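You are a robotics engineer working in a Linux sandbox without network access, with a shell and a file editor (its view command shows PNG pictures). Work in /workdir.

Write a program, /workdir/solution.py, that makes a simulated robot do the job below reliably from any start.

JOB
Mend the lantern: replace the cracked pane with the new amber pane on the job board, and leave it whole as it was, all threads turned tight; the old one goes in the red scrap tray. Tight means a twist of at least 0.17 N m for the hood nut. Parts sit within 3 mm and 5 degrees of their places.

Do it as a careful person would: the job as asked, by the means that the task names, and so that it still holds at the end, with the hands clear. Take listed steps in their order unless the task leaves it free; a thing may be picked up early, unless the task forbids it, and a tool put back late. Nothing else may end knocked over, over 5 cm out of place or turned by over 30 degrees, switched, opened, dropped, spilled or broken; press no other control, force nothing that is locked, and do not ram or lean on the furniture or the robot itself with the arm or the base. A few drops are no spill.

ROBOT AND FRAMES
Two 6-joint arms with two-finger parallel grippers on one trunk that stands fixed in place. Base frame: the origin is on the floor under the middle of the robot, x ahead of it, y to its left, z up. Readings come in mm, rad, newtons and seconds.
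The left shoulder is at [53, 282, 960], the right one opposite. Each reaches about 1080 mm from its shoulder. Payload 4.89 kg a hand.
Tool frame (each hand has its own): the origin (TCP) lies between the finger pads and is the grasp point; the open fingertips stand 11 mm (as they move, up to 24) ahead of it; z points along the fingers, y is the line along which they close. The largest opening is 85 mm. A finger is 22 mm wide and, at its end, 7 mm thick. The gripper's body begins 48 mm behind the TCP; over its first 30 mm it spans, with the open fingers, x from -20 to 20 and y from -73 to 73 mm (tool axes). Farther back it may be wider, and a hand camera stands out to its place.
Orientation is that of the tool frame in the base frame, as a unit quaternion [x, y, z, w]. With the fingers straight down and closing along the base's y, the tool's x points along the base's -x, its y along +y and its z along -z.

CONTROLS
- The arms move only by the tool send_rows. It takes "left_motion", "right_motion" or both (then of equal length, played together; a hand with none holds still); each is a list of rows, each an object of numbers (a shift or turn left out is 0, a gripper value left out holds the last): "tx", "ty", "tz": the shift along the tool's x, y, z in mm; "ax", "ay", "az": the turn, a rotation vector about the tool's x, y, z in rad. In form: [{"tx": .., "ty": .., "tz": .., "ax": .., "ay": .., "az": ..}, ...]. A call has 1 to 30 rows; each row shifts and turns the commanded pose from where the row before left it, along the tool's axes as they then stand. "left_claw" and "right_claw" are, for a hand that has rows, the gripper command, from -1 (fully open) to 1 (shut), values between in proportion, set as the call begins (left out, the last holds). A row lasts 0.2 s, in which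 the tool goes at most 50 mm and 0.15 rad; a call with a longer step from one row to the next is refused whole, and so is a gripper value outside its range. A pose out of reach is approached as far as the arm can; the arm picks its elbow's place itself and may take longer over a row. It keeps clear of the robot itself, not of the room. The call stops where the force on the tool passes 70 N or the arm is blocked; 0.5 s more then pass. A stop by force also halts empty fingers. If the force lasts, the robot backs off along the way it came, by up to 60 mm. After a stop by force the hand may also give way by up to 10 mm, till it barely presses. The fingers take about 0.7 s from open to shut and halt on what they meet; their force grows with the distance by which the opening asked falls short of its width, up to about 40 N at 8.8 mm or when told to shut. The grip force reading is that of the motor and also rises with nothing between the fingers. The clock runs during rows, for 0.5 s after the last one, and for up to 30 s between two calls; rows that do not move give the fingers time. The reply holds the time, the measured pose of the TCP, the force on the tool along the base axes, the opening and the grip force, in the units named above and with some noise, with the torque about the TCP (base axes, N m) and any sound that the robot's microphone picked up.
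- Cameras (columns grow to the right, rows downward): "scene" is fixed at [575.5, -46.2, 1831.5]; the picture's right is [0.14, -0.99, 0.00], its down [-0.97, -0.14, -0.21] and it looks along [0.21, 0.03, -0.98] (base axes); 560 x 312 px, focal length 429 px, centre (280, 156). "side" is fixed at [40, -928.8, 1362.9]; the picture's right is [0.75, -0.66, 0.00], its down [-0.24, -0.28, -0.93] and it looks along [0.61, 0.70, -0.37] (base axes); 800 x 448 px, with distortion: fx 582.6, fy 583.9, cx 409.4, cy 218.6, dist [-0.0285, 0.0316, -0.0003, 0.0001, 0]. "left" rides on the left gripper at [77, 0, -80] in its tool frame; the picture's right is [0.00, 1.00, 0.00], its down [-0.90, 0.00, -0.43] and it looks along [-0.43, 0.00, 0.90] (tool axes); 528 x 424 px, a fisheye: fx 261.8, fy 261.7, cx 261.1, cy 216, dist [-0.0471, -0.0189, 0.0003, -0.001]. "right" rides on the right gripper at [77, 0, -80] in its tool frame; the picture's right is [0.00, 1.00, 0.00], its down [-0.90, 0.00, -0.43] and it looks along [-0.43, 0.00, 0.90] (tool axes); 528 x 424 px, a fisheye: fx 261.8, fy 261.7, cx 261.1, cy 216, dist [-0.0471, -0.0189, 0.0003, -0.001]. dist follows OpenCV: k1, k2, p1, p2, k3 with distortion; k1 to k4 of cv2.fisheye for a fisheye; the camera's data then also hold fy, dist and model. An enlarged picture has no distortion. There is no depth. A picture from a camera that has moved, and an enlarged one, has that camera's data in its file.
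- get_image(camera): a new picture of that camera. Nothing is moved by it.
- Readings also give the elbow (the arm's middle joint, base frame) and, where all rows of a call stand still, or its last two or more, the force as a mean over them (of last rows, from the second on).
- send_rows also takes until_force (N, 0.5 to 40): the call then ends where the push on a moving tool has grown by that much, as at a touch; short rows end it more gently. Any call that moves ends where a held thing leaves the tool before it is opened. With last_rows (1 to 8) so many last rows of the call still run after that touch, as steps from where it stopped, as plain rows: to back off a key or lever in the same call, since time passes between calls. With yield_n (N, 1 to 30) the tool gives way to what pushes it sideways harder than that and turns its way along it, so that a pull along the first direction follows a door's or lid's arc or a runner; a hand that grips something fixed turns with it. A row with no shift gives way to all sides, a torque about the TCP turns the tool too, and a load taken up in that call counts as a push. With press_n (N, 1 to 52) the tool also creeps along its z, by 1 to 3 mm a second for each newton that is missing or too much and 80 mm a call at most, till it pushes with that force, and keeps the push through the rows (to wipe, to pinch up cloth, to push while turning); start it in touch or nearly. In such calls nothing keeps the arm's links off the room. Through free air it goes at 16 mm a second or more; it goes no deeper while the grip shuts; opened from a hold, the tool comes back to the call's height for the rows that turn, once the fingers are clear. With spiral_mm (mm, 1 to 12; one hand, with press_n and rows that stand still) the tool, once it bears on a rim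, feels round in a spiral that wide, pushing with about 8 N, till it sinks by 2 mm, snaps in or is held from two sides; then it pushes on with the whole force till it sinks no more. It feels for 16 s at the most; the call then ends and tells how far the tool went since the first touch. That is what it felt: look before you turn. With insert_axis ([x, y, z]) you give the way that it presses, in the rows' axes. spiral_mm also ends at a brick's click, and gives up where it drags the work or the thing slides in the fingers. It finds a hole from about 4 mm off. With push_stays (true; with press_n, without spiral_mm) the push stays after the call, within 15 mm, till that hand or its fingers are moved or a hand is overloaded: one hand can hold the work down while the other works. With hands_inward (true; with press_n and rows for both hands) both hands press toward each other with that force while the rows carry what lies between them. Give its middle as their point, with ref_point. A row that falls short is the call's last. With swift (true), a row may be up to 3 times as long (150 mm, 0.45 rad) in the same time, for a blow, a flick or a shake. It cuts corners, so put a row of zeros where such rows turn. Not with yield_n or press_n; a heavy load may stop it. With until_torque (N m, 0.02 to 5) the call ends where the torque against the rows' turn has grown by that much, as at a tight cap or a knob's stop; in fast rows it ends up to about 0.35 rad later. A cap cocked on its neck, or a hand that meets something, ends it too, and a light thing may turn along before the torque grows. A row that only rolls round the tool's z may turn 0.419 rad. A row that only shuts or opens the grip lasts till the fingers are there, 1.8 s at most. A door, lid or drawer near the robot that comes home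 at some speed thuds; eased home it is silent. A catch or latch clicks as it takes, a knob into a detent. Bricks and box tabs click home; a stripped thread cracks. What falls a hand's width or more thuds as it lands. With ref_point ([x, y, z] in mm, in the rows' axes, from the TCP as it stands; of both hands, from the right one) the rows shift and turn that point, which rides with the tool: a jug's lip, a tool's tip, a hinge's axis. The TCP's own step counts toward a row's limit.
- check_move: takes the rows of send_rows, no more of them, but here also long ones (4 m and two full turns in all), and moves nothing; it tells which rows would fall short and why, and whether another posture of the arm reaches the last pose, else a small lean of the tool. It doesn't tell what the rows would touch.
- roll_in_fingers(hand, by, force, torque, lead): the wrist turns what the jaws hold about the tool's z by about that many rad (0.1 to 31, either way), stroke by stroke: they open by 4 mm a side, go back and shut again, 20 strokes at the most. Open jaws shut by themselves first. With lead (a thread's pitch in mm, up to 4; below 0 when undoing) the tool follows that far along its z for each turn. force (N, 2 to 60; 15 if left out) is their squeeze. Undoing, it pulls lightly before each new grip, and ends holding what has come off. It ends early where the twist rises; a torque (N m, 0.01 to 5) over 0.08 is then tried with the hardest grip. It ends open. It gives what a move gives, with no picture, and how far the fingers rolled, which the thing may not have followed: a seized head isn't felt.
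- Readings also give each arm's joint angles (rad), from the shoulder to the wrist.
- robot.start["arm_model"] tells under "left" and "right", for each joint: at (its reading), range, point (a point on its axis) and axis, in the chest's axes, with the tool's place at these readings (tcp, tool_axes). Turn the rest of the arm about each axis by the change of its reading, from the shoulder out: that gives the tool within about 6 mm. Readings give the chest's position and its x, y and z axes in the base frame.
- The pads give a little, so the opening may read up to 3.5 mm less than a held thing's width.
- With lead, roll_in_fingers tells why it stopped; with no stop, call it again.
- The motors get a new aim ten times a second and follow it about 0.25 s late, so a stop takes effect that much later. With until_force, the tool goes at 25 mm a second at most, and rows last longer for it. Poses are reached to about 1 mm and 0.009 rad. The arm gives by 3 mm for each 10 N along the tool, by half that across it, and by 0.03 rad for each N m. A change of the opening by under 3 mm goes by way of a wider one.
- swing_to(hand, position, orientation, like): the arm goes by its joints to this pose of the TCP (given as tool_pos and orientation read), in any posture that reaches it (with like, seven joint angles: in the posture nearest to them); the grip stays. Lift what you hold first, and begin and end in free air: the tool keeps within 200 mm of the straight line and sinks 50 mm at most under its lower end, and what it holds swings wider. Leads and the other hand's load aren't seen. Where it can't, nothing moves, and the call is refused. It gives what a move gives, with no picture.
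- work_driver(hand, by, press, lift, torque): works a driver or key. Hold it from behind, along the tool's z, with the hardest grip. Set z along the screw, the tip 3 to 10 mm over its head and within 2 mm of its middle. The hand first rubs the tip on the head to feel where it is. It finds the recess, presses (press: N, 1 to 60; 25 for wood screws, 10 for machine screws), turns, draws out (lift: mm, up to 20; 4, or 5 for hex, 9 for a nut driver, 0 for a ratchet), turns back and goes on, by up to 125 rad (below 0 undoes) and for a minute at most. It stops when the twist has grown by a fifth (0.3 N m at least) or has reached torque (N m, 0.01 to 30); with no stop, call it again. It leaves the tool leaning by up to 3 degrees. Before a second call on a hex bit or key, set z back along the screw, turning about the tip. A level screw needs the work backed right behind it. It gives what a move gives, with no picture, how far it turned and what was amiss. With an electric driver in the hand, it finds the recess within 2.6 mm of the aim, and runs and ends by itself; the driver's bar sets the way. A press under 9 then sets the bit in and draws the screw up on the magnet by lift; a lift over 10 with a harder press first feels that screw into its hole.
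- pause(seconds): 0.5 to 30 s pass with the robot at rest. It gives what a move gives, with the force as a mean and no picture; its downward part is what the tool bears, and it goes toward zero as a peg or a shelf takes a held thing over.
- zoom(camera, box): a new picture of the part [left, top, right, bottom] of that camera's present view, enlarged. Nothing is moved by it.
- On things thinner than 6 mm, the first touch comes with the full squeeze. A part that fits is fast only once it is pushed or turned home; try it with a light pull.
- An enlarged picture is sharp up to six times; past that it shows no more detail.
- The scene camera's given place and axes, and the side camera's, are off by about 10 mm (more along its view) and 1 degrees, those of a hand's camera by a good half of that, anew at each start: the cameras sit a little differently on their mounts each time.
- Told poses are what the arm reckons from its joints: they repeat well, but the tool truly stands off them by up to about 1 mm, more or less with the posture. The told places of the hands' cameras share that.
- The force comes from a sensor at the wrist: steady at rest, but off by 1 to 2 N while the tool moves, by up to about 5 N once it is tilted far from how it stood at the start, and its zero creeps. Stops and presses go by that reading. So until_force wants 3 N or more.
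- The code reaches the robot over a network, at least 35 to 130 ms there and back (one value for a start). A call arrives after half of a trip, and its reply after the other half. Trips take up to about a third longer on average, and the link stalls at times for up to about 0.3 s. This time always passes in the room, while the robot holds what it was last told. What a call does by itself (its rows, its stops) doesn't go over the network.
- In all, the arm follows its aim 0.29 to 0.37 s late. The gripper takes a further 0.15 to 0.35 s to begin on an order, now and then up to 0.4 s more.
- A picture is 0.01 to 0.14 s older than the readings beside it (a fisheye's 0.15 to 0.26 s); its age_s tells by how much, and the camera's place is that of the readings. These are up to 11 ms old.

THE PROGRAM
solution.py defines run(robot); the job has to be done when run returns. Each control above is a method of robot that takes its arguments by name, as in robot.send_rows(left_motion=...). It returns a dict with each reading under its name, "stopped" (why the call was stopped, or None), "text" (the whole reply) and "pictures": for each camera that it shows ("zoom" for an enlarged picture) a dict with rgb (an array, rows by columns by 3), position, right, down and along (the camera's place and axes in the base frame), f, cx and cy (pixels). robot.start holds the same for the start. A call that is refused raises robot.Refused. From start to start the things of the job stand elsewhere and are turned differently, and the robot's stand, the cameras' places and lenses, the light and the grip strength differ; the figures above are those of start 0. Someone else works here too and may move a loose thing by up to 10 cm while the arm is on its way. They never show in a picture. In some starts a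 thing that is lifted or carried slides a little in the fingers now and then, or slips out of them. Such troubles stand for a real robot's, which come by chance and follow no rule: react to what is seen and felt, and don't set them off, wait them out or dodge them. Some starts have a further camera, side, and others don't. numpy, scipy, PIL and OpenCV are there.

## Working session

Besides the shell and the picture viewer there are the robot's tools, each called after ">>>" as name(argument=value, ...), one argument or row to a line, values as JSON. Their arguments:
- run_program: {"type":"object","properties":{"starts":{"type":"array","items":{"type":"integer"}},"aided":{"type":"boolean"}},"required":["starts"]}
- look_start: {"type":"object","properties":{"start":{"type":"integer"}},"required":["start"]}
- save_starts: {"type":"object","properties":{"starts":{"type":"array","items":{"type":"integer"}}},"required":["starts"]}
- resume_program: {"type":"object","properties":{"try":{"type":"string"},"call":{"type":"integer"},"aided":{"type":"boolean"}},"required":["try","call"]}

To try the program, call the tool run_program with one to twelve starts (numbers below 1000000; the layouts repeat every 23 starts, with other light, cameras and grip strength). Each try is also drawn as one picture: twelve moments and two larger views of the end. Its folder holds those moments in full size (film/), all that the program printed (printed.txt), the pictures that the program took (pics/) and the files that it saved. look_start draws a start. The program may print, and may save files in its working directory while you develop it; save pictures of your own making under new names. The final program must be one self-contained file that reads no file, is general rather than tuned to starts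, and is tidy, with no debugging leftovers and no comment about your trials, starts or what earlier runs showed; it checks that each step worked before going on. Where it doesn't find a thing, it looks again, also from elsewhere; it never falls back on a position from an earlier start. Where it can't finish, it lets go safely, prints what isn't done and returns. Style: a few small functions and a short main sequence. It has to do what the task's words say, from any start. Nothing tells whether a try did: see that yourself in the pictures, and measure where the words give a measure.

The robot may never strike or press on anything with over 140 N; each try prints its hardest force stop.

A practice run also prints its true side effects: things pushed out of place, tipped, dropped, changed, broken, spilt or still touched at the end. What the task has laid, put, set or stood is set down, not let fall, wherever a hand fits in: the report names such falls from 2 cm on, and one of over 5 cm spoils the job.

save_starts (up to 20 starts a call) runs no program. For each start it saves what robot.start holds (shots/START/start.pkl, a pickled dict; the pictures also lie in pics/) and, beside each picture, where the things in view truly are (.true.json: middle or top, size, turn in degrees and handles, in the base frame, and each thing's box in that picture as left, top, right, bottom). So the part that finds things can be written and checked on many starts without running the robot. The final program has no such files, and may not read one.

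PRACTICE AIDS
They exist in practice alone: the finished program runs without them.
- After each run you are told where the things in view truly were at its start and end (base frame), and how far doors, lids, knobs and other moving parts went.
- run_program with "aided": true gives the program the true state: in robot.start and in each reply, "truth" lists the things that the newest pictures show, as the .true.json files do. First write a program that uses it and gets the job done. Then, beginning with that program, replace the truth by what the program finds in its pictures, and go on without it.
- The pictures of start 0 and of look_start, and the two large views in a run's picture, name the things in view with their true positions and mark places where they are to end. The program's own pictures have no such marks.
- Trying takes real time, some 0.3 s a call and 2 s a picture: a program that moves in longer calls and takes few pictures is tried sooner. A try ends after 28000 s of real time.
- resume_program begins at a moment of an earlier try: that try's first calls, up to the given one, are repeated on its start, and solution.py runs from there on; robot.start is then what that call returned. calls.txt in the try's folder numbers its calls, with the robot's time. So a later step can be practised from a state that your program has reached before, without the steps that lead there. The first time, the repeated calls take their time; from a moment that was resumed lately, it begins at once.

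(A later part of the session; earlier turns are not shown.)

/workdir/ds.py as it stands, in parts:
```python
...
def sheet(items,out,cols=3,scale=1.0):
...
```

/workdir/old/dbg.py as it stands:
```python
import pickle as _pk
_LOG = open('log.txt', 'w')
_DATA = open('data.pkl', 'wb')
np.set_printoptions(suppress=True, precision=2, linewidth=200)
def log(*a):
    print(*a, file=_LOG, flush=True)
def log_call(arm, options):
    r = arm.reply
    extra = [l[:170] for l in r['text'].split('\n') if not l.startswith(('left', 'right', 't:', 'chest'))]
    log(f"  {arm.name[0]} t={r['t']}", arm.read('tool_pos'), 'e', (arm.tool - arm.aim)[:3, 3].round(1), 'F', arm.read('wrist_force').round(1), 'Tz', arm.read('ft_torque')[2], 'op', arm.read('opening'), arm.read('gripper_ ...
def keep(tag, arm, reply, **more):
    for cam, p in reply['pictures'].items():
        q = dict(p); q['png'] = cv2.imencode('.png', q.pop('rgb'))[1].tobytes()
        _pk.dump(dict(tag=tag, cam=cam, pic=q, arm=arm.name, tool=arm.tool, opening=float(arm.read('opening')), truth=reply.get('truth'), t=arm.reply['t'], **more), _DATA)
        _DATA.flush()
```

>>> run_program(
  starts=[128,129,130,131,132,133,134,135,136,137,138,139],
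)

```text
start 128: the program ran to its end; ended at 958 s after 452 calls; force stops 0; side effects: none; picture: runs/035_start128/film.png
truly, at the start (base frame, mm): amber pane middle [865.0, 200.0, 812.0], turned -90.0 degrees; amber pane middle [825.0, -50.0, 828.0], turned 0.0 degrees; amber pane middle [825.0, 50.0, 828.0], turned 0.0 degrees; brass keeper middle [825.0, 0.0, 892.0], turned -90.0 degrees; lantern hood middle [825.0, 0.0, 923.0], turned -90.0 degrees; hood nut middle [775.0, 50.0, 908.0], turned -90.0 degrees; hood nut middle [875.0, -50.0, 908.0], turned -90.0 degrees; cracked pane middle [775.0, 0.0, 828.0], turned -90.0 degrees; red scrap tray top [845.0, -290.0, 759.0], turned -90.0 degrees
truly, at the end (base frame, mm): amber pane middle [776.0, -2.0, 828.0], turned -90.0 degrees; amber pane middle [825.0, -52.0, 828.0], turned 0.0 degrees; amber pane middle [876.0, -2.0, 828.0], turned -90.0 degrees; amber pane middle [826.0, 48.0, 828.0], turned 0.0 degrees; brass keeper middle [826.0, -2.0, 892.0], turned -91.0 degrees; lantern hood middle [826.0, -2.0, 923.0], turned -91.0 degrees; hood nut middle [776.0, 48.0, 908.0], turned -66.0 degrees; hood nut middle [876.0, -52.0, 908.0], turned 3.0 degrees; cracked pane middle [845.0, -315.0, 761.0], turned 180.0 degrees; red scrap tray top [845.0, -291.0, 759.0], turned -90.0 degrees; scrap tray middle [845.0, -291.0, 770.0], turned -90.0 degrees
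the hood slipped out of the fingers
the left hand met something on its way down
The near nut is tight at 0.25 N m.
The far nut is tight at 0.26 N m.
The lantern is mended.

start 129: the program ran to its end; ended at 887 s after 394 calls; force stops 0; side effects: none; picture: runs/035_start129/film.png
truly, at the start (base frame, mm): amber pane middle [865.0, 200.0, 812.0], turned -90.0 degrees; amber pane middle [825.0, -50.0, 828.0], turned 0.0 degrees; amber pane middle [825.0, 50.0, 828.0], turned 0.0 degrees; brass keeper middle [825.0, 0.0, 892.0], turned -90.0 degrees; lantern hood middle [825.0, 0.0, 923.0], turned -90.0 degrees; hood nut middle [775.0, 50.0, 908.0], turned -90.0 degrees; hood nut middle [875.0, -50.0, 908.0], turned -90.0 degrees; cracked pane middle [775.0, 0.0, 828.0], turned -90.0 degrees; red scrap tray top [845.0, -290.0, 759.0], turned -90.0 degrees
truly, at the end (base frame, mm): amber pane middle [775.0, -3.0, 828.0], turned -90.0 degrees; amber pane middle [825.0, -52.0, 828.0], turned 0.0 degrees; amber pane middle [875.0, -1.0, 828.0], turned -90.0 degrees; amber pane middle [825.0, 48.0, 828.0], turned 0.0 degrees; brass keeper middle [825.0, -1.0, 892.0], turned -90.0 degrees; lantern hood middle [825.0, -1.0, 923.0], turned -90.0 degrees; hood nut middle [775.0, 48.0, 908.0], turned -174.0 degrees; hood nut middle [875.0, -52.0, 908.0], turned -2.0 degrees; cracked pane middle [846.0, -314.0, 761.0], turned 179.0 degrees; red scrap tray top [845.0, -290.0, 759.0], turned -90.0 degrees; scrap tray middle [845.0, -290.0, 770.0], turned -90.0 degrees
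The near nut is tight at 0.26 N m.
The far nut is tight at 0.26 N m.
The lantern is mended.

start 130: the program ran to its end; ended at 1196 s after 665 calls; force stops 0; side effects: none; picture: runs/035_start130/film.png
truly, at the start (base frame, mm): amber pane middle [865.0, 150.0, 812.0], turned -90.0 degrees; amber pane middle [825.0, -100.0, 828.0], turned 0.0 degrees; amber pane middle [825.0, 0.0, 828.0], turned 0.0 degrees; brass keeper middle [825.0, -50.0, 892.0], turned -90.0 degrees; lantern hood middle [825.0, -50.0, 923.0], turned -90.0 degrees; hood nut middle [775.0, 0.0, 908.0], turned -90.0 degrees; hood nut middle [875.0, -100.0, 908.0], turned -90.0 degrees; cracked pane middle [775.0, -50.0, 828.0], turned -90.0 degrees; red scrap tray top [845.0, -340.0, 759.0], turned -90.0 degrees; scrap tray middle [845.0, -340.0, 770.0], turned -90.0 degrees
truly, at the end (base frame, mm): amber pane middle [865.0, 150.0, 812.0], turned -90.0 degrees; amber pane middle [825.0, -100.0, 828.0], turned 0.0 degrees; amber pane middle [875.0, -50.0, 828.0], turned -90.0 degrees; amber pane middle [825.0, 0.0, 828.0], turned 0.0 degrees; brass keeper middle [826.0, -51.0, 892.0], turned -90.0 degrees; lantern hood middle [774.0, 152.0, 782.0], turned 83.0 degrees; hood nut middle [687.0, -20.0, 762.0], turned -177.0 degrees; hood nut middle [711.0, -181.0, 762.0], turned -48.0 degrees; cracked pane middle [775.0, -50.0, 828.0], turned -90.0 degrees; red scrap tray top [845.0, -340.0, 759.0], turned -90.0 degrees; lantern frame middle [825.0, -50.0, 830.0], turned -90.0 degrees; job board middle [795.0, -50.0, 755.0], turned -90.0 degrees; scrap tray middle [845.0, -340.0, 770.0], turned -90.0 degrees
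the hood slipped out of the fingers
cannot find the hood
cannot find the hood
cannot find the hood
cannot find the hood
cannot find the hood
cannot find the hood
cannot find the hood
cannot find the hood
cannot find the hood
cannot find the hood
cannot find the hood
cannot find the hood
cannot find the hood
giving up; not done: park hood, park keeper, scrap cracked pane, fit_in new pane, fit_in keeper, fit_in hood, screw_on near nut, screw_on far nut

start 131: the program ran to its end; ended at 886 s after 389 calls; force stops 0; side effects: none; picture: runs/035_start131/film.png
truly, at the start (base frame, mm): amber pane middle [865.0, 250.0, 812.0], turned -90.0 degrees; amber pane middle [825.0, 0.0, 828.0], turned 0.0 degrees; amber pane middle [825.0, 100.0, 828.0], turned 0.0 degrees; brass keeper middle [825.0, 50.0, 892.0], turned -90.0 degrees; lantern hood middle [825.0, 50.0, 923.0], turned -90.0 degrees; hood nut middle [775.0, 100.0, 908.0], turned -90.0 degrees; hood nut middle [875.0, 0.0, 908.0], turned -90.0 degrees; cracked pane middle [775.0, 50.0, 828.0], turned -90.0 degrees; red scrap tray top [845.0, -240.0, 759.0], turned -90.0 degrees; scrap tray middle [845.0, -240.0, 770.0], turned -90.0 degrees
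truly, at the end (base frame, mm): amber pane middle [774.0, 49.0, 828.0], turned -90.0 degrees; amber pane middle [824.0, -2.0, 828.0], turned 0.0 degrees; amber pane middle [874.0, 48.0, 828.0], turned -90.0 degrees; amber pane middle [824.0, 98.0, 828.0], turned 0.0 degrees; brass keeper middle [825.0, 48.0, 892.0], turned -90.0 degrees; lantern hood middle [825.0, 47.0, 923.0], turned -90.0 degrees; hood nut middle [774.0, 98.0, 908.0], turned -51.0 degrees; hood nut middle [874.0, -2.0, 908.0], turned -103.0 degrees; cracked pane middle [845.0, -264.0, 761.0], turned 180.0 degrees; red scrap tray top [845.0, -240.0, 759.0], turned -90.0 degrees
The near nut is tight at 0.26 N m.
The far nut is tight at 0.26 N m.
The lantern is mended.

start 132: the program ran to its end; ended at 880 s after 405 calls; force stops 0; side effects: none; picture: runs/035_start132/film.png
truly, at the start (base frame, mm): amber pane middle [865.0, 300.0, 812.0], turned -90.0 degrees; amber pane middle [825.0, 50.0, 828.0], turned 0.0 degrees; amber pane middle [825.0, 150.0, 828.0], turned 0.0 degrees; brass keeper middle [825.0, 100.0, 892.0], turned -90.0 degrees; lantern hood middle [825.0, 100.0, 923.0], turned -90.0 degrees; hood nut middle [775.0, 150.0, 908.0], turned -90.0 degrees; hood nut middle [875.0, 50.0, 908.0], turned -90.0 degrees; cracked pane middle [775.0, 100.0, 828.0], turned -90.0 degrees; red scrap tray top [845.0, -190.0, 759.0], turned -90.0 degrees
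truly, at the end (base frame, mm): amber pane middle [775.0, 100.0, 828.0], turned -91.0 degrees; amber pane middle [825.0, 50.0, 828.0], turned 0.0 degrees; amber pane middle [875.0, 100.0, 828.0], turned -90.0 degrees; amber pane middle [825.0, 150.0, 828.0], turned 0.0 degrees; brass keeper middle [824.0, 100.0, 892.0], turned -91.0 degrees; lantern hood middle [825.0, 99.0, 923.0], turned -91.0 degrees; hood nut middle [775.0, 150.0, 908.0], turned -61.0 degrees; hood nut middle [874.0, 49.0, 908.0], turned 14.0 degrees; cracked pane middle [848.0, -166.0, 761.0], turned -179.0 degrees; red scrap tray top [845.0, -190.0, 759.0], turned -90.0 degrees
The near nut is tight at 0.27 N m.
The far nut is tight at 0.25 N m.
The lantern is mended.

start 133: the program ran to its end; ended at 916 s after 410 calls; force stops 0; side effects: none; picture: runs/035_start133/film.png
truly, at the start (base frame, mm): amber pane middle [865.0, 150.0, 812.0], turned -90.0 degrees; amber pane middle [825.0, -100.0, 828.0], turned 0.0 degrees; amber pane middle [825.0, 0.0, 828.0], turned 0.0 degrees; brass keeper middle [825.0, -50.0, 892.0], turned -90.0 degrees; lantern hood middle [825.0, -50.0, 923.0], turned -90.0 degrees; hood nut middle [775.0, 0.0, 908.0], turned -90.0 degrees; hood nut middle [875.0, -100.0, 908.0], turned -90.0 degrees; cracked pane middle [775.0, -50.0, 828.0], turned -90.0 degrees; red scrap tray top [845.0, -340.0, 759.0], turned -90.0 degrees
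truly, at the end (base frame, mm): amber pane middle [775.0, -50.0, 828.0], turned -90.0 degrees; amber pane middle [825.0, -100.0, 828.0], turned 0.0 degrees; amber pane middle [875.0, -50.0, 828.0], turned -90.0 degrees; amber pane middle [825.0, 0.0, 828.0], turned 0.0 degrees; brass keeper middle [825.0, -50.0, 892.0], turned -90.0 degrees; lantern hood middle [825.0, -50.0, 923.0], turned -90.0 degrees; hood nut middle [775.0, 0.0, 908.0], turned -69.0 degrees; hood nut middle [875.0, -100.0, 908.0], turned -1.0 degrees; cracked pane middle [846.0, -364.0, 761.0], turned 180.0 degrees; red scrap tray top [845.0, -340.0, 759.0], turned -90.0 degrees; scrap tray middle [845.0, -340.0, 770.0], turned -90.0 degrees
the fingers missed the hood
The near nut is tight at 0.25 N m.
The far nut is tight at 0.26 N m.
The lantern is mended.

start 134: the program ran to its end; ended at 862 s after 391 calls; force stops 0; side effects: none; picture: runs/035_start134/film.png
truly, at the start (base frame, mm): amber pane middle [865.0, 200.0, 812.0], turned -90.0 degrees; amber pane middle [825.0, -50.0, 828.0], turned 0.0 degrees; amber pane middle [825.0, 50.0, 828.0], turned 0.0 degrees; brass keeper middle [825.0, 0.0, 892.0], turned -90.0 degrees; lantern hood middle [825.0, 0.0, 923.0], turned -90.0 degrees; hood nut middle [775.0, 50.0, 908.0], turned -90.0 degrees; hood nut middle [875.0, -50.0, 908.0], turned -90.0 degrees; cracked pane middle [775.0, 0.0, 828.0], turned -90.0 degrees; red scrap tray top [845.0, -290.0, 759.0], turned -90.0 degrees
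truly, at the end (base frame, mm): amber pane middle [776.0, -2.0, 828.0], turned -90.0 degrees; amber pane middle [825.0, -52.0, 828.0], turned 0.0 degrees; amber pane middle [875.0, -2.0, 828.0], turned -90.0 degrees; amber pane middle [826.0, 48.0, 828.0], turned 0.0 degrees; brass keeper middle [826.0, -1.0, 892.0], turned -90.0 degrees; lantern hood middle [826.0, -1.0, 923.0], turned -91.0 degrees; hood nut middle [776.0, 49.0, 908.0], turned -64.0 degrees; hood nut middle [875.0, -52.0, 908.0], turned 6.0 degrees; cracked pane middle [845.0, -315.0, 761.0], turned 179.0 degrees; red scrap tray top [845.0, -291.0, 759.0], turned -90.0 degrees; scrap tray middle [845.0, -291.0, 770.0], turned -90.0 degrees
The near nut is tight at 0.26 N m.
The far nut is tight at 0.25 N m.
The lantern is mended.

start 135: the program ran to its end; ended at 828 s after 391 calls; force stops 0; side effects: none; picture: runs/035_start135/film.png
truly, at the start (base frame, mm): amber pane middle [865.0, 300.0, 812.0], turned -90.0 degrees; amber pane middle [825.0, 50.0, 828.0], turned 0.0 degrees; brass keeper middle [825.0, 100.0, 892.0], turned -90.0 degrees; lantern hood middle [825.0, 100.0, 923.0], turned -90.0 degrees; hood nut middle [775.0, 150.0, 908.0], turned -90.0 degrees; hood nut middle [875.0, 50.0, 908.0], turned -90.0 degrees; cracked pane middle [775.0, 100.0, 828.0], turned -90.0 degrees; red scrap tray top [845.0, -190.0, 759.0], turned -90.0 degrees
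truly, at the end (base frame, mm): amber pane middle [776.0, 100.0, 828.0], turned -90.0 degrees; amber pane middle [825.0, 50.0, 828.0], turned 0.0 degrees; amber pane middle [875.0, 99.0, 828.0], turned -90.0 degrees; amber pane middle [825.0, 150.0, 828.0], turned 0.0 degrees; brass keeper middle [825.0, 100.0, 892.0], turned -90.0 degrees; lantern hood middle [825.0, 100.0, 923.0], turned -91.0 degrees; hood nut middle [776.0, 150.0, 908.0], turned -58.0 degrees; hood nut middle [875.0, 49.0, 908.0], turned 11.0 degrees; cracked pane middle [846.0, -165.0, 761.0], turned -180.0 degrees; red scrap tray top [845.0, -189.0, 759.0], turned -90.0 degrees
The near nut is tight at 0.25 N m.
The far nut is tight at 0.25 N m.
The lantern is mended.

start 136: the program ran to its end; ended at 853 s after 395 calls; force stops 0; side effects: none; picture: runs/035_start136/film.png
truly, at the start (base frame, mm): amber pane middle [865.0, 200.0, 812.0], turned -90.0 degrees; amber pane middle [825.0, -50.0, 828.0], turned 0.0 degrees; amber pane middle [825.0, 50.0, 828.0], turned 0.0 degrees; brass keeper middle [825.0, 0.0, 892.0], turned -90.0 degrees; lantern hood middle [825.0, 0.0, 923.0], turned -90.0 degrees; hood nut middle [775.0, 50.0, 908.0], turned -90.0 degrees; hood nut middle [875.0, -50.0, 908.0], turned -90.0 degrees; cracked pane middle [775.0, 0.0, 828.0], turned -90.0 degrees; red scrap tray top [845.0, -290.0, 759.0], turned -90.0 degrees
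truly, at the end (base frame, mm): amber pane middle [775.0, -2.0, 828.0], turned -90.0 degrees; amber pane middle [824.0, -53.0, 828.0], turned 0.0 degrees; amber pane middle [874.0, -3.0, 828.0], turned -90.0 degrees; amber pane middle [824.0, 48.0, 828.0], turned 0.0 degrees; brass keeper middle [824.0, -2.0, 892.0], turned -90.0 degrees; lantern hood middle [825.0, -2.0, 923.0], turned -90.0 degrees; hood nut middle [775.0, 48.0, 908.0], turned -64.0 degrees; hood nut middle [874.0, -53.0, 908.0], turned 8.0 degrees; cracked pane middle [845.0, -314.0, 761.0], turned 180.0 degrees; red scrap tray top [845.0, -291.0, 759.0], turned -90.0 degrees; scrap tray middle [845.0, -291.0, 770.0], turned -90.0 degrees
The near nut is tight at 0.26 N m.
The far nut is tight at 0.25 N m.
The lantern is mended.

start 137: the program ran to its end; ended at 873 s after 395 calls; force stops 0; side effects: none; picture: runs/035_start137/film.png
truly, at the start (base frame, mm): amber pane middle [865.0, 200.0, 812.0], turned -90.0 degrees; amber pane middle [825.0, -50.0, 828.0], turned 0.0 degrees; amber pane middle [825.0, 50.0, 828.0], turned 0.0 degrees; brass keeper middle [825.0, 0.0, 892.0], turned -90.0 degrees; lantern hood middle [825.0, 0.0, 923.0], turned -90.0 degrees; hood nut middle [775.0, 50.0, 908.0], turned -90.0 degrees; hood nut middle [875.0, -50.0, 908.0], turned -90.0 degrees; cracked pane middle [775.0, 0.0, 828.0], turned -90.0 degrees; red scrap tray top [845.0, -290.0, 759.0], turned -90.0 degrees; scrap tray middle [845.0, -290.0, 770.0], turned -90.0 degrees
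truly, at the end (base frame, mm): amber pane middle [776.0, -1.0, 828.0], turned -90.0 degrees; amber pane middle [825.0, -52.0, 828.0], turned 0.0 degrees; amber pane middle [875.0, -1.0, 828.0], turned -90.0 degrees; amber pane middle [826.0, 49.0, 828.0], turned 0.0 degrees; brass keeper middle [826.0, -1.0, 892.0], turned -90.0 degrees; lantern hood middle [826.0, -1.0, 923.0], turned -90.0 degrees; hood nut middle [776.0, 49.0, 908.0], turned -66.0 degrees; hood nut middle [875.0, -52.0, 908.0], turned 1.0 degrees; cracked pane middle [846.0, -315.0, 761.0], turned -180.0 degrees; red scrap tray top [845.0, -291.0, 759.0], turned -90.0 degrees; scrap tray middle [845.0, -291.0, 770.0], turned -90.0 degrees
The near nut is tight at 0.28 N m.
The far nut is tight at 0.25 N m.
The lantern is mended.

start 138: the program ran to its end; ended at 979 s after 445 calls; force stops 0; side effects: none; picture: runs/035_start138/film.png
truly, at the start (base frame, mm): amber pane middle [865.0, 250.0, 812.0], turned -90.0 degrees; amber pane middle [825.0, 0.0, 828.0], turned 0.0 degrees; amber pane middle [825.0, 100.0, 828.0], turned 0.0 degrees; brass keeper middle [825.0, 50.0, 892.0], turned -90.0 degrees; lantern hood middle [825.0, 50.0, 923.0], turned -90.0 degrees; hood nut middle [775.0, 100.0, 908.0], turned -90.0 degrees; hood nut middle [875.0, 0.0, 908.0], turned -90.0 degrees; cracked pane middle [775.0, 50.0, 828.0], turned -90.0 degrees; red scrap tray top [845.0, -240.0, 759.0], turned -90.0 degrees
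truly, at the end (base frame, mm): amber pane middle [774.0, 50.0, 828.0], turned -91.0 degrees; amber pane middle [824.0, -1.0, 828.0], turned 0.0 degrees; amber pane middle [824.0, 99.0, 828.0], turned 0.0 degrees; brass keeper middle [825.0, 49.0, 892.0], turned -91.0 degrees; lantern hood middle [825.0, 48.0, 923.0], turned -91.0 degrees; hood nut middle [775.0, 99.0, 908.0], turned -60.0 degrees; hood nut middle [874.0, -2.0, 908.0], turned -121.0 degrees; cracked pane middle [845.0, -264.0, 761.0], turned -180.0 degrees; red scrap tray top [845.0, -240.0, 759.0], turned -90.0 degrees; scrap tray middle [845.0, -240.0, 770.0], turned -90.0 degrees
the hood slipped out of the fingers
the near nut slipped out of the fingers
the fingers missed the near nut
The near nut is tight at 0.29 N m.
The far nut is tight at 0.27 N m.
The lantern is mended.

start 139: the program ran to its end; ended at 856 s after 388 calls; force stops 0; side effects: none; picture: runs/035_start139/film.png
truly, at the start (base frame, mm): amber pane middle [865.0, 200.0, 812.0], turned -90.0 degrees; amber pane middle [825.0, -50.0, 828.0], turned 0.0 degrees; amber pane middle [825.0, 50.0, 828.0], turned 0.0 degrees; brass keeper middle [825.0, 0.0, 892.0], turned -90.0 degrees; lantern hood middle [825.0, 0.0, 923.0], turned -90.0 degrees; hood nut middle [775.0, 50.0, 908.0], turned -90.0 degrees; hood nut middle [875.0, -50.0, 908.0], turned -90.0 degrees; cracked pane middle [775.0, 0.0, 828.0], turned -90.0 degrees; red scrap tray top [845.0, -290.0, 759.0], turned -90.0 degrees
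truly, at the end (base frame, mm): amber pane middle [776.0, -1.0, 828.0], turned -90.0 degrees; amber pane middle [827.0, -51.0, 828.0], turned 0.0 degrees; amber pane middle [876.0, 0.0, 828.0], turned -90.0 degrees; amber pane middle [826.0, 49.0, 828.0], turned 0.0 degrees; brass keeper middle [827.0, -1.0, 892.0], turned -90.0 degrees; lantern hood middle [827.0, -1.0, 923.0], turned -90.0 degrees; hood nut middle [776.0, 48.0, 908.0], turned -65.0 degrees; hood nut middle [877.0, -51.0, 908.0], turned 4.0 degrees; cracked pane middle [846.0, -315.0, 761.0], turned 180.0 degrees; red scrap tray top [845.0, -291.0, 759.0], turned -90.0 degrees; scrap tray middle [845.0, -291.0, 770.0], turned -90.0 degrees
The near nut is tight at 0.26 N m.
The far nut is tight at 0.27 N m.
The lantern is mended.
```

View /workdir/runs/035_start130/film.png

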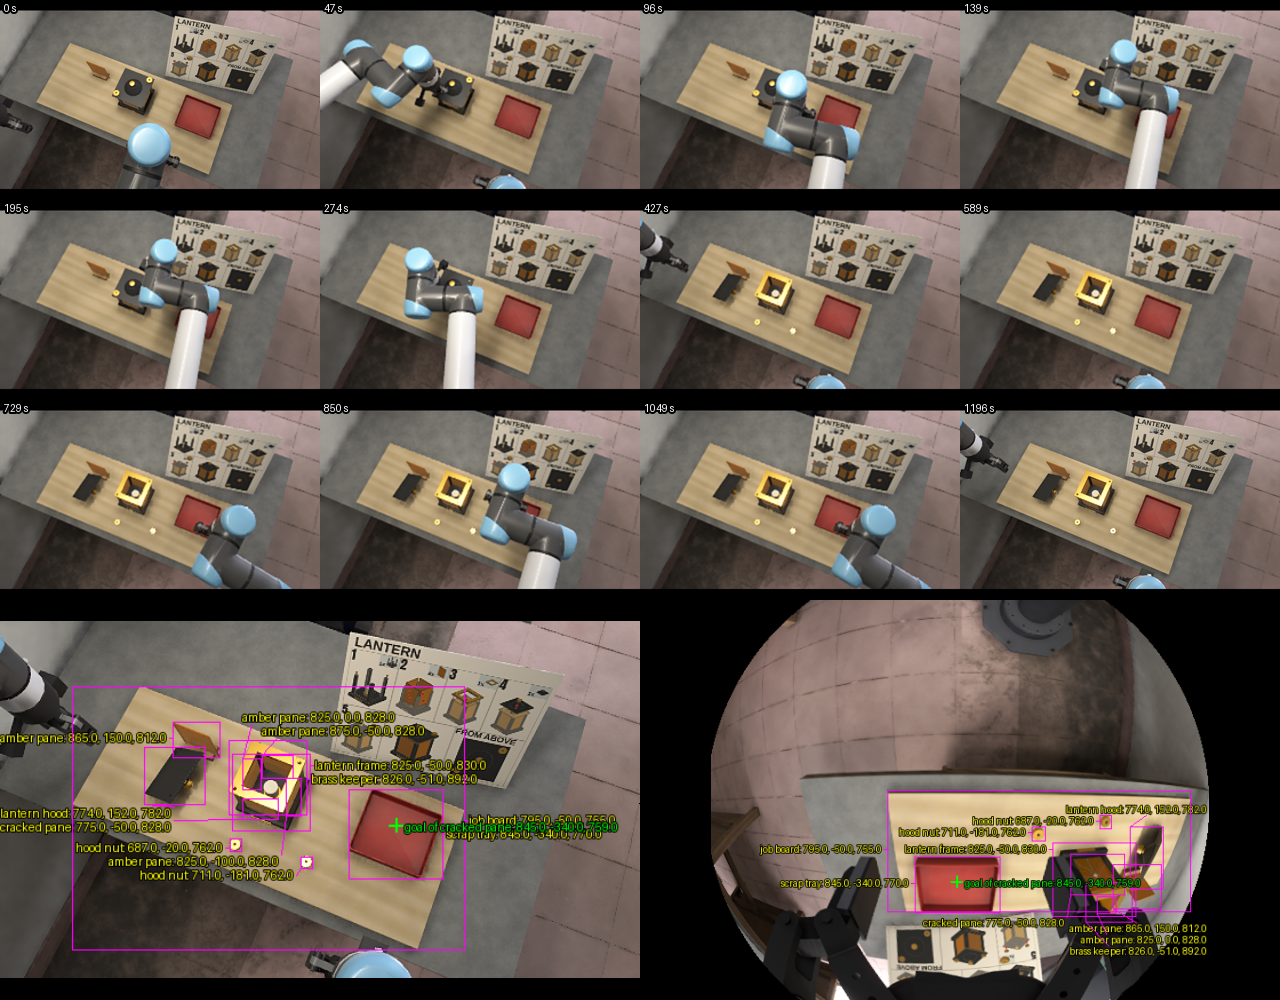

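View /workdir/runs/035_start138/film.png

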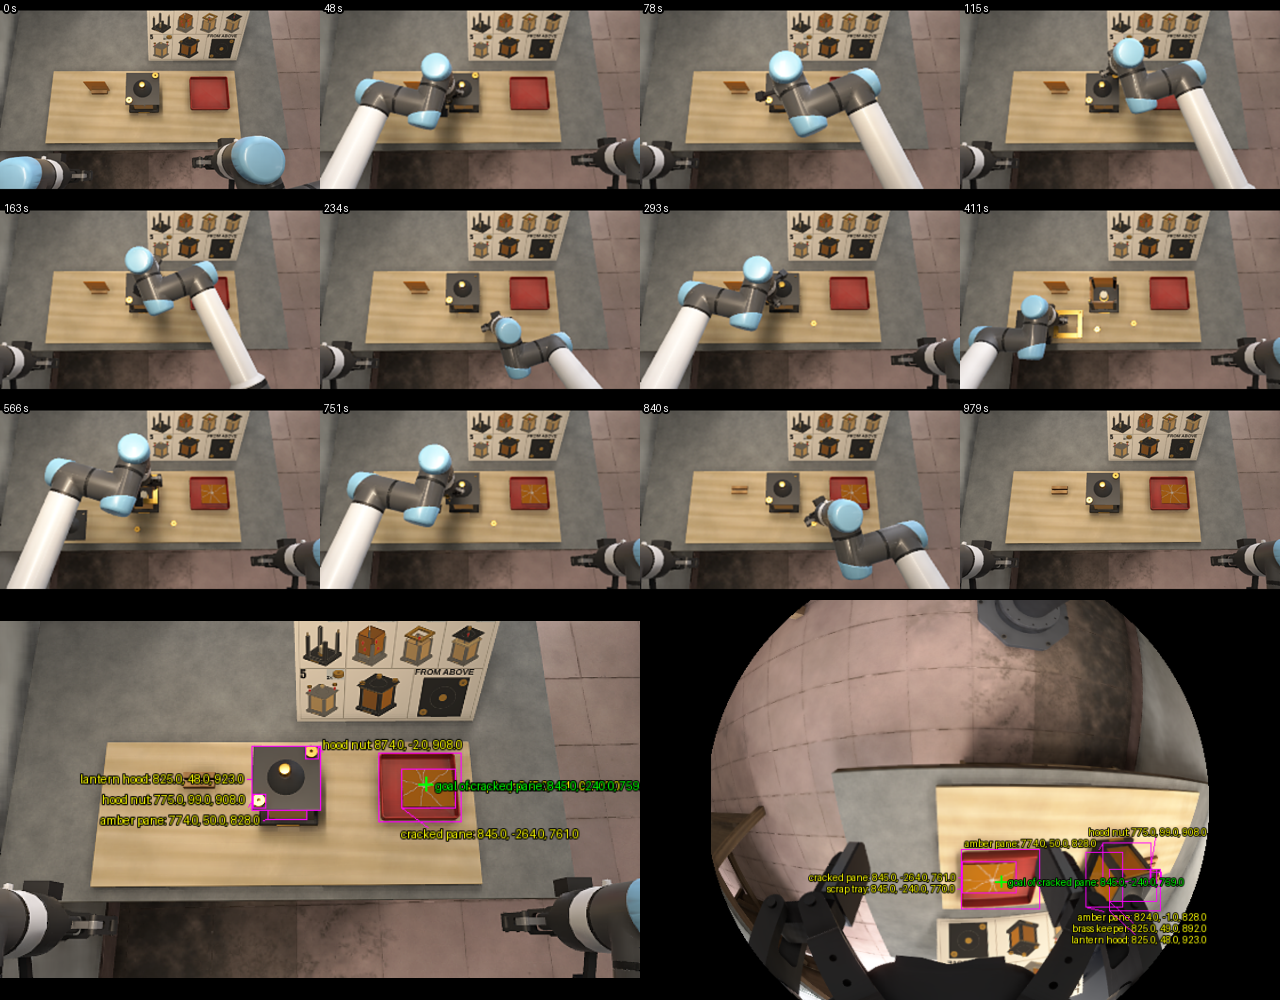

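```bash
cd /workdir; ls runs/035_start130; ls runs/035_start130/pics | wc -l; cat res.py; cat rp.py; cat src/dbg.py; sed -n 150,215p runs/035_start130/calls.txt | cut -c1-170
```

```text
calls.txt
film
film.png
pics
printed.txt
solution.py
794
"""builds a solution.py that goes on from just before a picture of a logged run; prints the call to resume at"""
import sys,os
from ds import *
run,n,step=sys.argv[1],int(sys.argv[2]),int(sys.argv[3]); last=int(sys.argv[4]) if len(sys.argv)>4 else 10
D=load('runs/'+run); d=D[n-1]
cams={x['arm']:x['camera'].tolist() for x in D[:n]}
k=0
for l in open(f'runs/{run}/calls.txt'):
    w=l.split()
    if w[-1] in ('zoom','get_image'):
        k+=1
        if k==n: print('call',int(w[0])-1); break
os.system('./mk.sh')
open('solution.py','a').write(f'''

def _run(robot):
    robot.start = dict(robot.start, pictures={{n: robot.r.get_image(camera=n)['pictures'][n] for n in ('left', 'right')}})
    bench = Bench(robot); near, far = bench.nuts; P = {{p.name: p for p in bench.things}}
    for a in bench.arms:
        a.camera = np.array({cams}[a.name])
        if a.name == {d['arm']!r}: bench.arm = a
    for k, T in { {k:(v.tolist() if v is not None else None) for k,v in d['poses'].items()} }.items(): P[k].pose = T and np.array(T)
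    bench.mounted = [P[k] for k in {d['mounted']}]; bench.level = {float(d['board'])}
    bench.old.seat = bench.new.seat = min(SLOTS, key=lambda slot: (bench.lantern.pose @ slot)[0, 3])
    bench.lantern.shape = FRAME + copies(PANE, [slot for slot in SLOTS if slot is not bench.old.seat])
    find_board(bench)
    steps = ([(part, park, is_off) for part in (far, near, bench.hood, bench.keeper)] + [(bench.old, scrap, is_scrapped)]
             + [(part, fit_in, is_on) for part in (bench.new, bench.keeper, bench.hood)] + [(nut, screw_on, is_on) for nut in (near, far)])
    try:
        for s in steps[{step}:{last}]: persist(bench, work_on, *s)
    except Trouble as t: print(t)
    bench.rest()
''')
"""replays identify calls of recorded runs with the present source"""
import sys,re,glob,time,os
for _f in ('a_geom','b_shapes','c_vision','d_arm','e_bench','f_job'): exec(open(f'/workdir/src/{_f}.py').read())
from ds import *
np.set_printoptions(suppress=True, precision=1, linewidth=200)
def show(T): return np.r_[T[:3,3],rotvec(T)/DEG]
class FakeArm:
    def __init__(s,*a): s.part=None
    def read(s,k): return s.opening
    def picture(s,*a): return s.pic
Arm=FakeArm
def bench_at(d):
    b=Bench(None); a=b.arm; a.opening,a.pic,a.tool,a.camera=d['opening'],d['pic'],d['tool'],d['camera']
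    b.level=d['board']; P={p.name:p for p in b.things}
    b.mounted=[P[n] for n in d['mounted']]
    for n,p in P.items(): p.pose=d['poses'].get(n)
    if b.board.pose is None and b.level and b.lantern.pose is not None and not os.environ.get('NOBOARD'): b.board.pose=pose((795,50*round(b.lantern.pose[1,3]/50),b.level))
    return b,P
def calls(run):
    for l in open(run+'/log.txt'):
        m=re.match(r'  identify (.*?) (True|False) #(\d+) ([\d.]+).*?\[(.*?)\] -> (?:\[(.*?)\])?',l)
        if m:
            v=np.array(m[5].split(),float); r=np.array(m[6].split(),float) if m[6] else None
            yield m[1],m[2]=='True',int(m[3]),float(m[4]),pose(v[:3],v[3:]*DEG),r
def draw(p, shape, T, scale=1, reach=0.35):
    im=cv2.resize(p.lens['rgb'],None,fx=scale,fy=scale,interpolation=cv2.INTER_CUBIC)
    m=p.match(shape.at(T),reach)
    if m:
        for a,w in zip(p.project(m.points),m.weights):
            c=(0,255,0) if w>0.4 else (0,120,255)
            cv2.circle(im,(int(((a.real+0.5)*scale-0.5)*16),int(((a.imag+0.5)*scale-0.5)*16)),24,c,-1,cv2.LINE_AA,4)
    return im
SC=[]
_fit=Picture.fit
def _f(s,*a,**k):
    r=_fit(s,*a,**k); SC.append(r); return r
Picture.fit=_f
TI=[]
_ti=Picture.share_of_tint
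def _t(s,*a):
    r=_ti(s,*a); TI.append(r); return r
Picture.share_of_tint=_t
if __name__=='__main__':
    name=sys.argv[2]; only=[int(x) for x in sys.argv[3:]]; ims=[]
    for run in sorted(glob.glob('runs/'+sys.argv[1])):
        D=load(run)
        for nm,ok,n,sc,g,r in calls(run):
            if name not in nm or only and n not in only: continue
            b,P=bench_at(D[n-1]); SC.clear(); TI.clear(); t=time.time(); p=P[nm]
            new=b.identify(p,g)
            T=p.pose if new else best(SC)[0]
            c=apply(T,p.shape.points).mean(0)
            diff=np.linalg.norm(c-apply(pose(r[:3],r[3:]*DEG),p.shape.points).mean(0)) if ok and new else 0
            if only or new!=ok or diff>1.5 or os.environ.get('ALL'):
                print(run[5:],n,nm,ok,sc,'->',new,f'{best(SC)[1]:.2f}',show(T),'diff',round(diff,1),'tint',np.round(TI,2),f'{time.time()-t:.1f}s')
                im=draw(b.look(p),p.shape,T); ims.append((f'{run[5:]} {n} {new}',cv2.resize(im,None,fx=320/max(im.shape[:2]),fy=320/max(im.shape[:2]),interpolation=cv2.INTER_AREA)))
    if ims: sheet(ims[:20],'v/a.png',min(5,len(ims)))


# ======== debug hooks
import pickle as _pk, time as _time, traceback as _tb
_LOG = open('log.txt', 'w'); _DATA = open('data.pkl', 'wb'); _S = dict(n=0, truth=None, bench=None)
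np.set_printoptions(suppress=True, precision=2, linewidth=200)
def log(*a): print(*a, file=_LOG, flush=True)
def _show(T): return None if T is None else np.r_[T[:3, 3], rotvec(T) / DEG].round(1)
_TN = {'near nut': 'hood nut', 'far nut': 'hood nut', 'hood': 'lantern hood', 'keeper': 'brass keeper', 'cracked pane': 'cracked pane', 'new pane': 'amber pane', 'scrap tray': 'red scrap tray'}
def _err(part, T):
    ts = [t for t in _S['truth'] or [] if t['name'] == _TN.get(part.name)]
    if not ts or T is None: return ''
    P = apply(T, part.shape.points); c = (P.min(0) + P.max(0)) / 2
    t = min(ts, key=lambda t: np.linalg.norm(np.array(t.get('centre', t.get('top'))) - c))
    return f"err {(c - t.get('centre', t.get('top'))).round(1)} tyaw {t['yaw']} tilt {t.get('tilt')}"
def _wrap(owner, name, after, before=None):
    f = owner[name] if isinstance(owner, dict) else getattr(owner, name)
    def g(*a, **k):
        if before: before(*a, **k)
        r = f(*a, **k)
        if after: after(r, *a, **k)
        return r
    g.__name__ = name
    if isinstance(owner, dict): owner[name] = g
    else: setattr(owner, name, g)
class _Robot:
    def __init__(self, r): self.r, self.start, self.Refused = r, r.start, r.Refused
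    def send_rows(self, **k):
        r = self.r.send_rows(**k); n = 'left' if 'left_motion' in k else 'right'
        extra = [l[:110] for l in r['text'].split('\n') if not l.startswith(('left', 'right', 't:', 'chest'))]
        log(f"    {n[0]} t={r['t']} n={len(k[n + '_motion'])}", r[n + '_tool_pos'], 'F', r[n + '_wrist_force'], 'Tz', r[n + '_ft_torque'][2], 'op', r[n + '_opening'],
            {q[-6:]: round(float(v), 2) for q, v in k.items() if 'motion' not in q} or '', extra or '')
        return r
    def _pic(self, r):
        _S['truth'] = r.get('truth'); _S['n'] += 1; _S['scores'] = []
        b = _S['bench']; arm = b.arm
        q = dict(next(iter(r['pictures'].values()))); q['png'] = cv2.imencode('.png', q.pop('rgb'))[1].tobytes()
        tag = '/'.join(f.name for f in _tb.extract_stack()[-14:-2] if f.name not in ('g', 'picture', 'look', '<genexpr>', 'run', 'persist', '_run'))[-60:]
        _pk.dump(dict(n=_S['n'], tag=tag, pic=q, arm=arm.name, tool=arm.tool, camera=arm.camera, opening=float(arm.read('opening')), truth=r.get('truth'), t=arm.reply['t'], board=b.level,
                      poses={p.name: p.pose for p in b.things}, mounted=[p.name for p in b.mounted], held=arm.part and arm.part.name, hold=arm.hold), _DATA); _DATA.flush()
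        return r
    def get_image(self, **k): return self._pic(self.r.get_image(**k))
    def zoom(self, **k): return self._pic(self.r.zoom(**k))
def _sc(): return f"#{_S['n']} " + ' '.join(f'{s:.2f}' for s in sorted(_S['scores'])[::-1][:4])
_G = globals()
_wrap(Picture, 'fit', lambda r, *a, **k: _S['scores'].append(r[1]))
_wrap(Picture, 'share_of_tint', lambda r, *a: log('  (tint', round(r, 2)))
_wrap(Bench, '__init__', lambda r, b, *a: _S.update(bench=b))
_wrap(Bench, 'sight', lambda r, b, p, *a: log('  sight', p.name, r, _sc(), _show(p.pose), _err(p, p.pose)))
_wrap(Bench, 'identify', lambda r, b, p, g: log('  identify', p.name, r, _sc(), _show(g), '->', _show(p.pose), _err(p, p.pose) if r else ''), lambda *a: log('  (hunt', _sc()))
_wrap(Bench, 'hunt', lambda r, b, p, *a: log('  hunt', p.name, r, _sc()))
_wrap(Bench, 'sight_held', lambda r, b: log('  held', b.arm.part.name, _sc(), _show(b.arm.hold @ inv(_S['hold'])), _err(b.arm.part, b.arm.tool @ b.arm.hold)), lambda b: _S.update(hold=b.arm.hold))
_wrap(Bench, 'sight_stud', lambda r, b, seat: log('  stud', _sc(), r, (r - (b.lantern.pose @ seat)[:3, 3]).round(1)))
_wrap(Bench, 'free_spots', lambda r, b, p: log('  spot', p.name, _S['n'], (r[0] - b.lantern.pose)[:3, 3].round(0)))
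_wrap(Bench, 'plan', lambda r, b, p, s, g: s is p.pose and log('  plan', p.name, r and (r.arm.name, *[(round(yaw_of(T @ r.grip) / DEG), round(np.arccos(min(1, -(T @ r.grip)[2, 2])) / DEG)) for T in (r.start, r.goal)], _show(r.goal))))
_wrap(_G, 'least_squares', lambda r, *a: log('  cal', _sc(), abs(r.fun).max().round(2)))
_wrap(_G, 'calibrate', lambda r, b, arm: log('  calibrated', arm.name, _show(inv(arm.told_camera) @ arm.camera), _show(b.lantern.pose), _err(b.hood, b.hood.pose)), lambda b, arm: _S.update(cam=arm.camera))
_wrap(_G, 'touch_height', lambda r, b, arm: log('  board', b.level))
_wrap(_G, 'find_board', lambda r, b: log('  plank', _sc(), _show(b.board.pose)))
_wrap(_G, 'shows_crack', lambda r, *a: log('  crack', r))
_wrap(_G, 'stroke_at', lambda r, *a: log('  stroke', r.arm.name, round(r.yaw / DEG), round(r.half / DEG)))
_wrap(_G, 'follows_pull', lambda r, *a: log('  pull', r))
_wrap(_G, 'tighten', lambda r, *a: (log('  twist', r), print('twist', round(r, 2))))
_wrap(_G, 'persist', None, lambda b, s, p=None, w=None, d=None: log('==', (w or s).__name__, p and p.name))
_wrap(Trouble, '__init__', lambda r, e, m: log('TROUBLE', m))
_run = run
def run(robot):
    try: _run(_Robot(robot))
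    except Exception: log(_tb.format_exc()); raise
    finally: print('t', _S['bench'].arm.reply['t'], 'pics', _S['n'], 'cpu', round(_time.process_time()))
150 352.2 s send_rows
151 353.6 s send_rows
152 355.6 s send_rows
153 356.9 s send_rows
154 358.9 s send_rows
155 361.7 s send_rows
156 363.3 s send_rows
157 364.4 s send_rows
158 367.7 s send_rows
159 367.8 s zoom
160 371.1 s send_rows
161 371.2 s get_image
162 373.7 s zoom
163 374.9 s zoom
164 377.4 s send_rows
165 377.5 s get_image
166 379.9 s zoom
167 381.0 s zoom
168 382.4 s zoom
169 383.3 s zoom
170 386.9 s send_rows
171 386.9 s get_image
172 389.3 s zoom
173 390.7 s zoom
174 391.5 s zoom
175 395.7 s send_rows
176 398.7 s send_rows
177 398.8 s get_image
178 401.2 s zoom
179 401.9 s zoom
180 403.0 s zoom
181 403.8 s zoom
182 406.8 s send_rows
183 406.9 s get_image
184 409.2 s zoom
185 410.4 s zoom
186 411.0 s zoom
187 411.8 s zoom
188 415.7 s send_rows
189 418.3 s send_rows
190 418.5 s get_image
191 420.8 s zoom
192 422.1 s zoom
193 423.6 s zoom
194 424.9 s zoom
195 426.9 s send_rows
196 427.9 s send_rows
197 431.0 s send_rows
198 431.1 s zoom
199 434.3 s send_rows
200 434.4 s get_image
201 436.8 s zoom
202 438.0 s zoom
203 440.5 s send_rows
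204 440.6 s get_image
205 443.1 s zoom
206 444.5 s zoom
207 446.0 s zoom
208 447.4 s zoom
209 450.8 s send_rows
210 450.9 s get_image
211 453.3 s zoom
212 454.9 s zoom
213 459.0 s send_rows
214 462.0 s send_rows
215 462.1 s get_image
```

```bash
cd /workdir && for r in runs/02[2-7]_* runs/03[145]_*; do s=$(grep -h "slipped" $r/printed.txt | sed 's/ slipped out of the fingers//; s/the //' | tr '\n' ','); [ -n "$s" ] && echo "${r#runs/} $s $(tail -2 $r/printed.txt | grep -c mended)"; done; ls runs/035_start130/pics | sed -n 95,135p; cat ds.py; cat ed.py
```

```text
022_start48 near nut,near nut, 0
024_start70 keeper, 1
024_start79 far nut, 1
025_start83 far nut, 1
025_start91 keeper, 1
026_start98 new pane, 1
031_start108 near nut,near nut, 0
031_start112 near nut, 1
031_start115 hood, 0
034_start121 near nut,hood, 1
034_start125 hood,near nut, 1
035_start128 hood, 1
035_start130 hood, 0
035_start138 hood,near nut, 1
215_right.json
215_right.png
216_zoom.json
216_zoom.png
217_zoom.json
217_zoom.png
218_zoom.json
218_zoom.png
219_zoom.json
219_zoom.png
222_right.json
222_right.png
223_zoom.json
223_zoom.png
224_zoom.json
224_zoom.png
225_zoom.json
225_zoom.png
226_zoom.json
226_zoom.png
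229_left.json
229_left.png
230_zoom.json
230_zoom.png
231_zoom.json
231_zoom.png
232_zoom.json
232_zoom.png
233_zoom.json
233_zoom.png
238_zoom.json
238_zoom.png
240_left.json
240_left.png
241_zoom.json
241_zoom.png
242_zoom.json
242_zoom.png
244_left.json
244_left.png
245_zoom.json
import pickle, numpy as np, cv2
def load(path):
    out=[]
    with open(path if path.endswith('.pkl') else path+'/data.pkl','rb') as f:
        while True:
            try: d=pickle.load(f)
            except EOFError: break
            d['pic']['rgb']=cv2.imdecode(np.frombuffer(d['pic'].pop('png'),np.uint8),1)
            out.append(d)
    return out
def sheet(items,out,cols=3,scale=1.0):
    ims=[]
    for lab,im in items:
        im=cv2.resize(np.ascontiguousarray(im[...,::-1]),None,fx=scale,fy=scale,interpolation=cv2.INTER_AREA if scale<1 else cv2.INTER_CUBIC)
        cv2.putText(im,str(lab),(4,16),0,0.55,(0,255,0),1,cv2.LINE_AA); ims.append(im)
    h=max(i.shape[0] for i in ims); w=max(i.shape[1] for i in ims)
    rows=(len(ims)+cols-1)//cols
    S=np.zeros((rows*h,cols*w,3),np.uint8)
    for k,im in enumerate(ims): S[k//cols*h:k//cols*h+im.shape[0],k%cols*w:k%cols*w+im.shape[1]]=im
    cv2.imwrite(out,S)
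def sub(f,*pairs):
    p=f'/workdir/src/{f}.py'; s=open(p).read()
    for a,b in zip(pairs[::2],pairs[1::2]):
        assert s.count(a)==1,(f,a,s.count(a)); s=s.replace(a,b)
    open(p,'w').write(s)
def redef(f,name,new):
    """replace a function or method by name"""
    import re
    p=f'/workdir/src/{f}.py'; L=open(p).read().split('\n')
    i=[k for k,l in enumerate(L) if re.match(rf'\s*def {name}\(',l)]; assert len(i)==1,(name,i); i=i[0]
    ind=len(L[i])-len(L[i].lstrip()); j=i+1
    while j<len(L) and (not L[j].strip() or len(L[j])-len(L[j].lstrip())>ind): j+=1
    k=j
    while not L[k-1].strip(): k-=1
    L[i:(k if new else j)]=new.strip('\n').split('\n') if new else []
    open(p,'w').write('\n'.join(L))
```

```bash
cd /workdir && python3 - <<'E'
import cv2,glob
from ds import sheet
fs=sorted(glob.glob('runs/035_start130/pics/*.png'))
sel=[f for f in fs if 140<=int(f.split('/')[-1][:3])<=178 or int(f.split('/')[-1][:3]) in (190,229)]
print(sel)
ims=[]
for f in sel:
    im=cv2.imread(f)[...,::-1]
    s=420/max(im.shape[:2]); ims.append((f.split('/')[-1],cv2.resize(im,None,fx=s,fy=s,interpolation=cv2.INTER_AREA)))
sheet(ims[:12],'v/a.png',4)
E
sed -n 135,160p runs/035_start130/calls.txt
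```

```text
['runs/035_start130/pics/141_zoom.png', 'runs/035_start130/pics/176_zoom.png', 'runs/035_start130/pics/178_zoom.png', 'runs/035_start130/pics/229_left.png']
135 311.9 s send_rows
136 314.5 s send_rows
137 323.4 s send_rows
138 325.8 s send_rows
139 327.4 s send_rows
140 330.3 s send_rows
141 330.4 s zoom
142 336.9 s send_rows
143 337.0 s zoom
144 338.4 s zoom
145 341.8 s send_rows
146 344.4 s send_rows
147 344.5 s get_image
148 349.6 s send_rows
149 349.8 s zoom
150 352.2 s send_rows
151 353.6 s send_rows
152 355.6 s send_rows
153 356.9 s send_rows
154 358.9 s send_rows
155 361.7 s send_rows
156 363.3 s send_rows
157 364.4 s send_rows
158 367.7 s send_rows
159 367.8 s zoom
160 371.1 s send_rows
```

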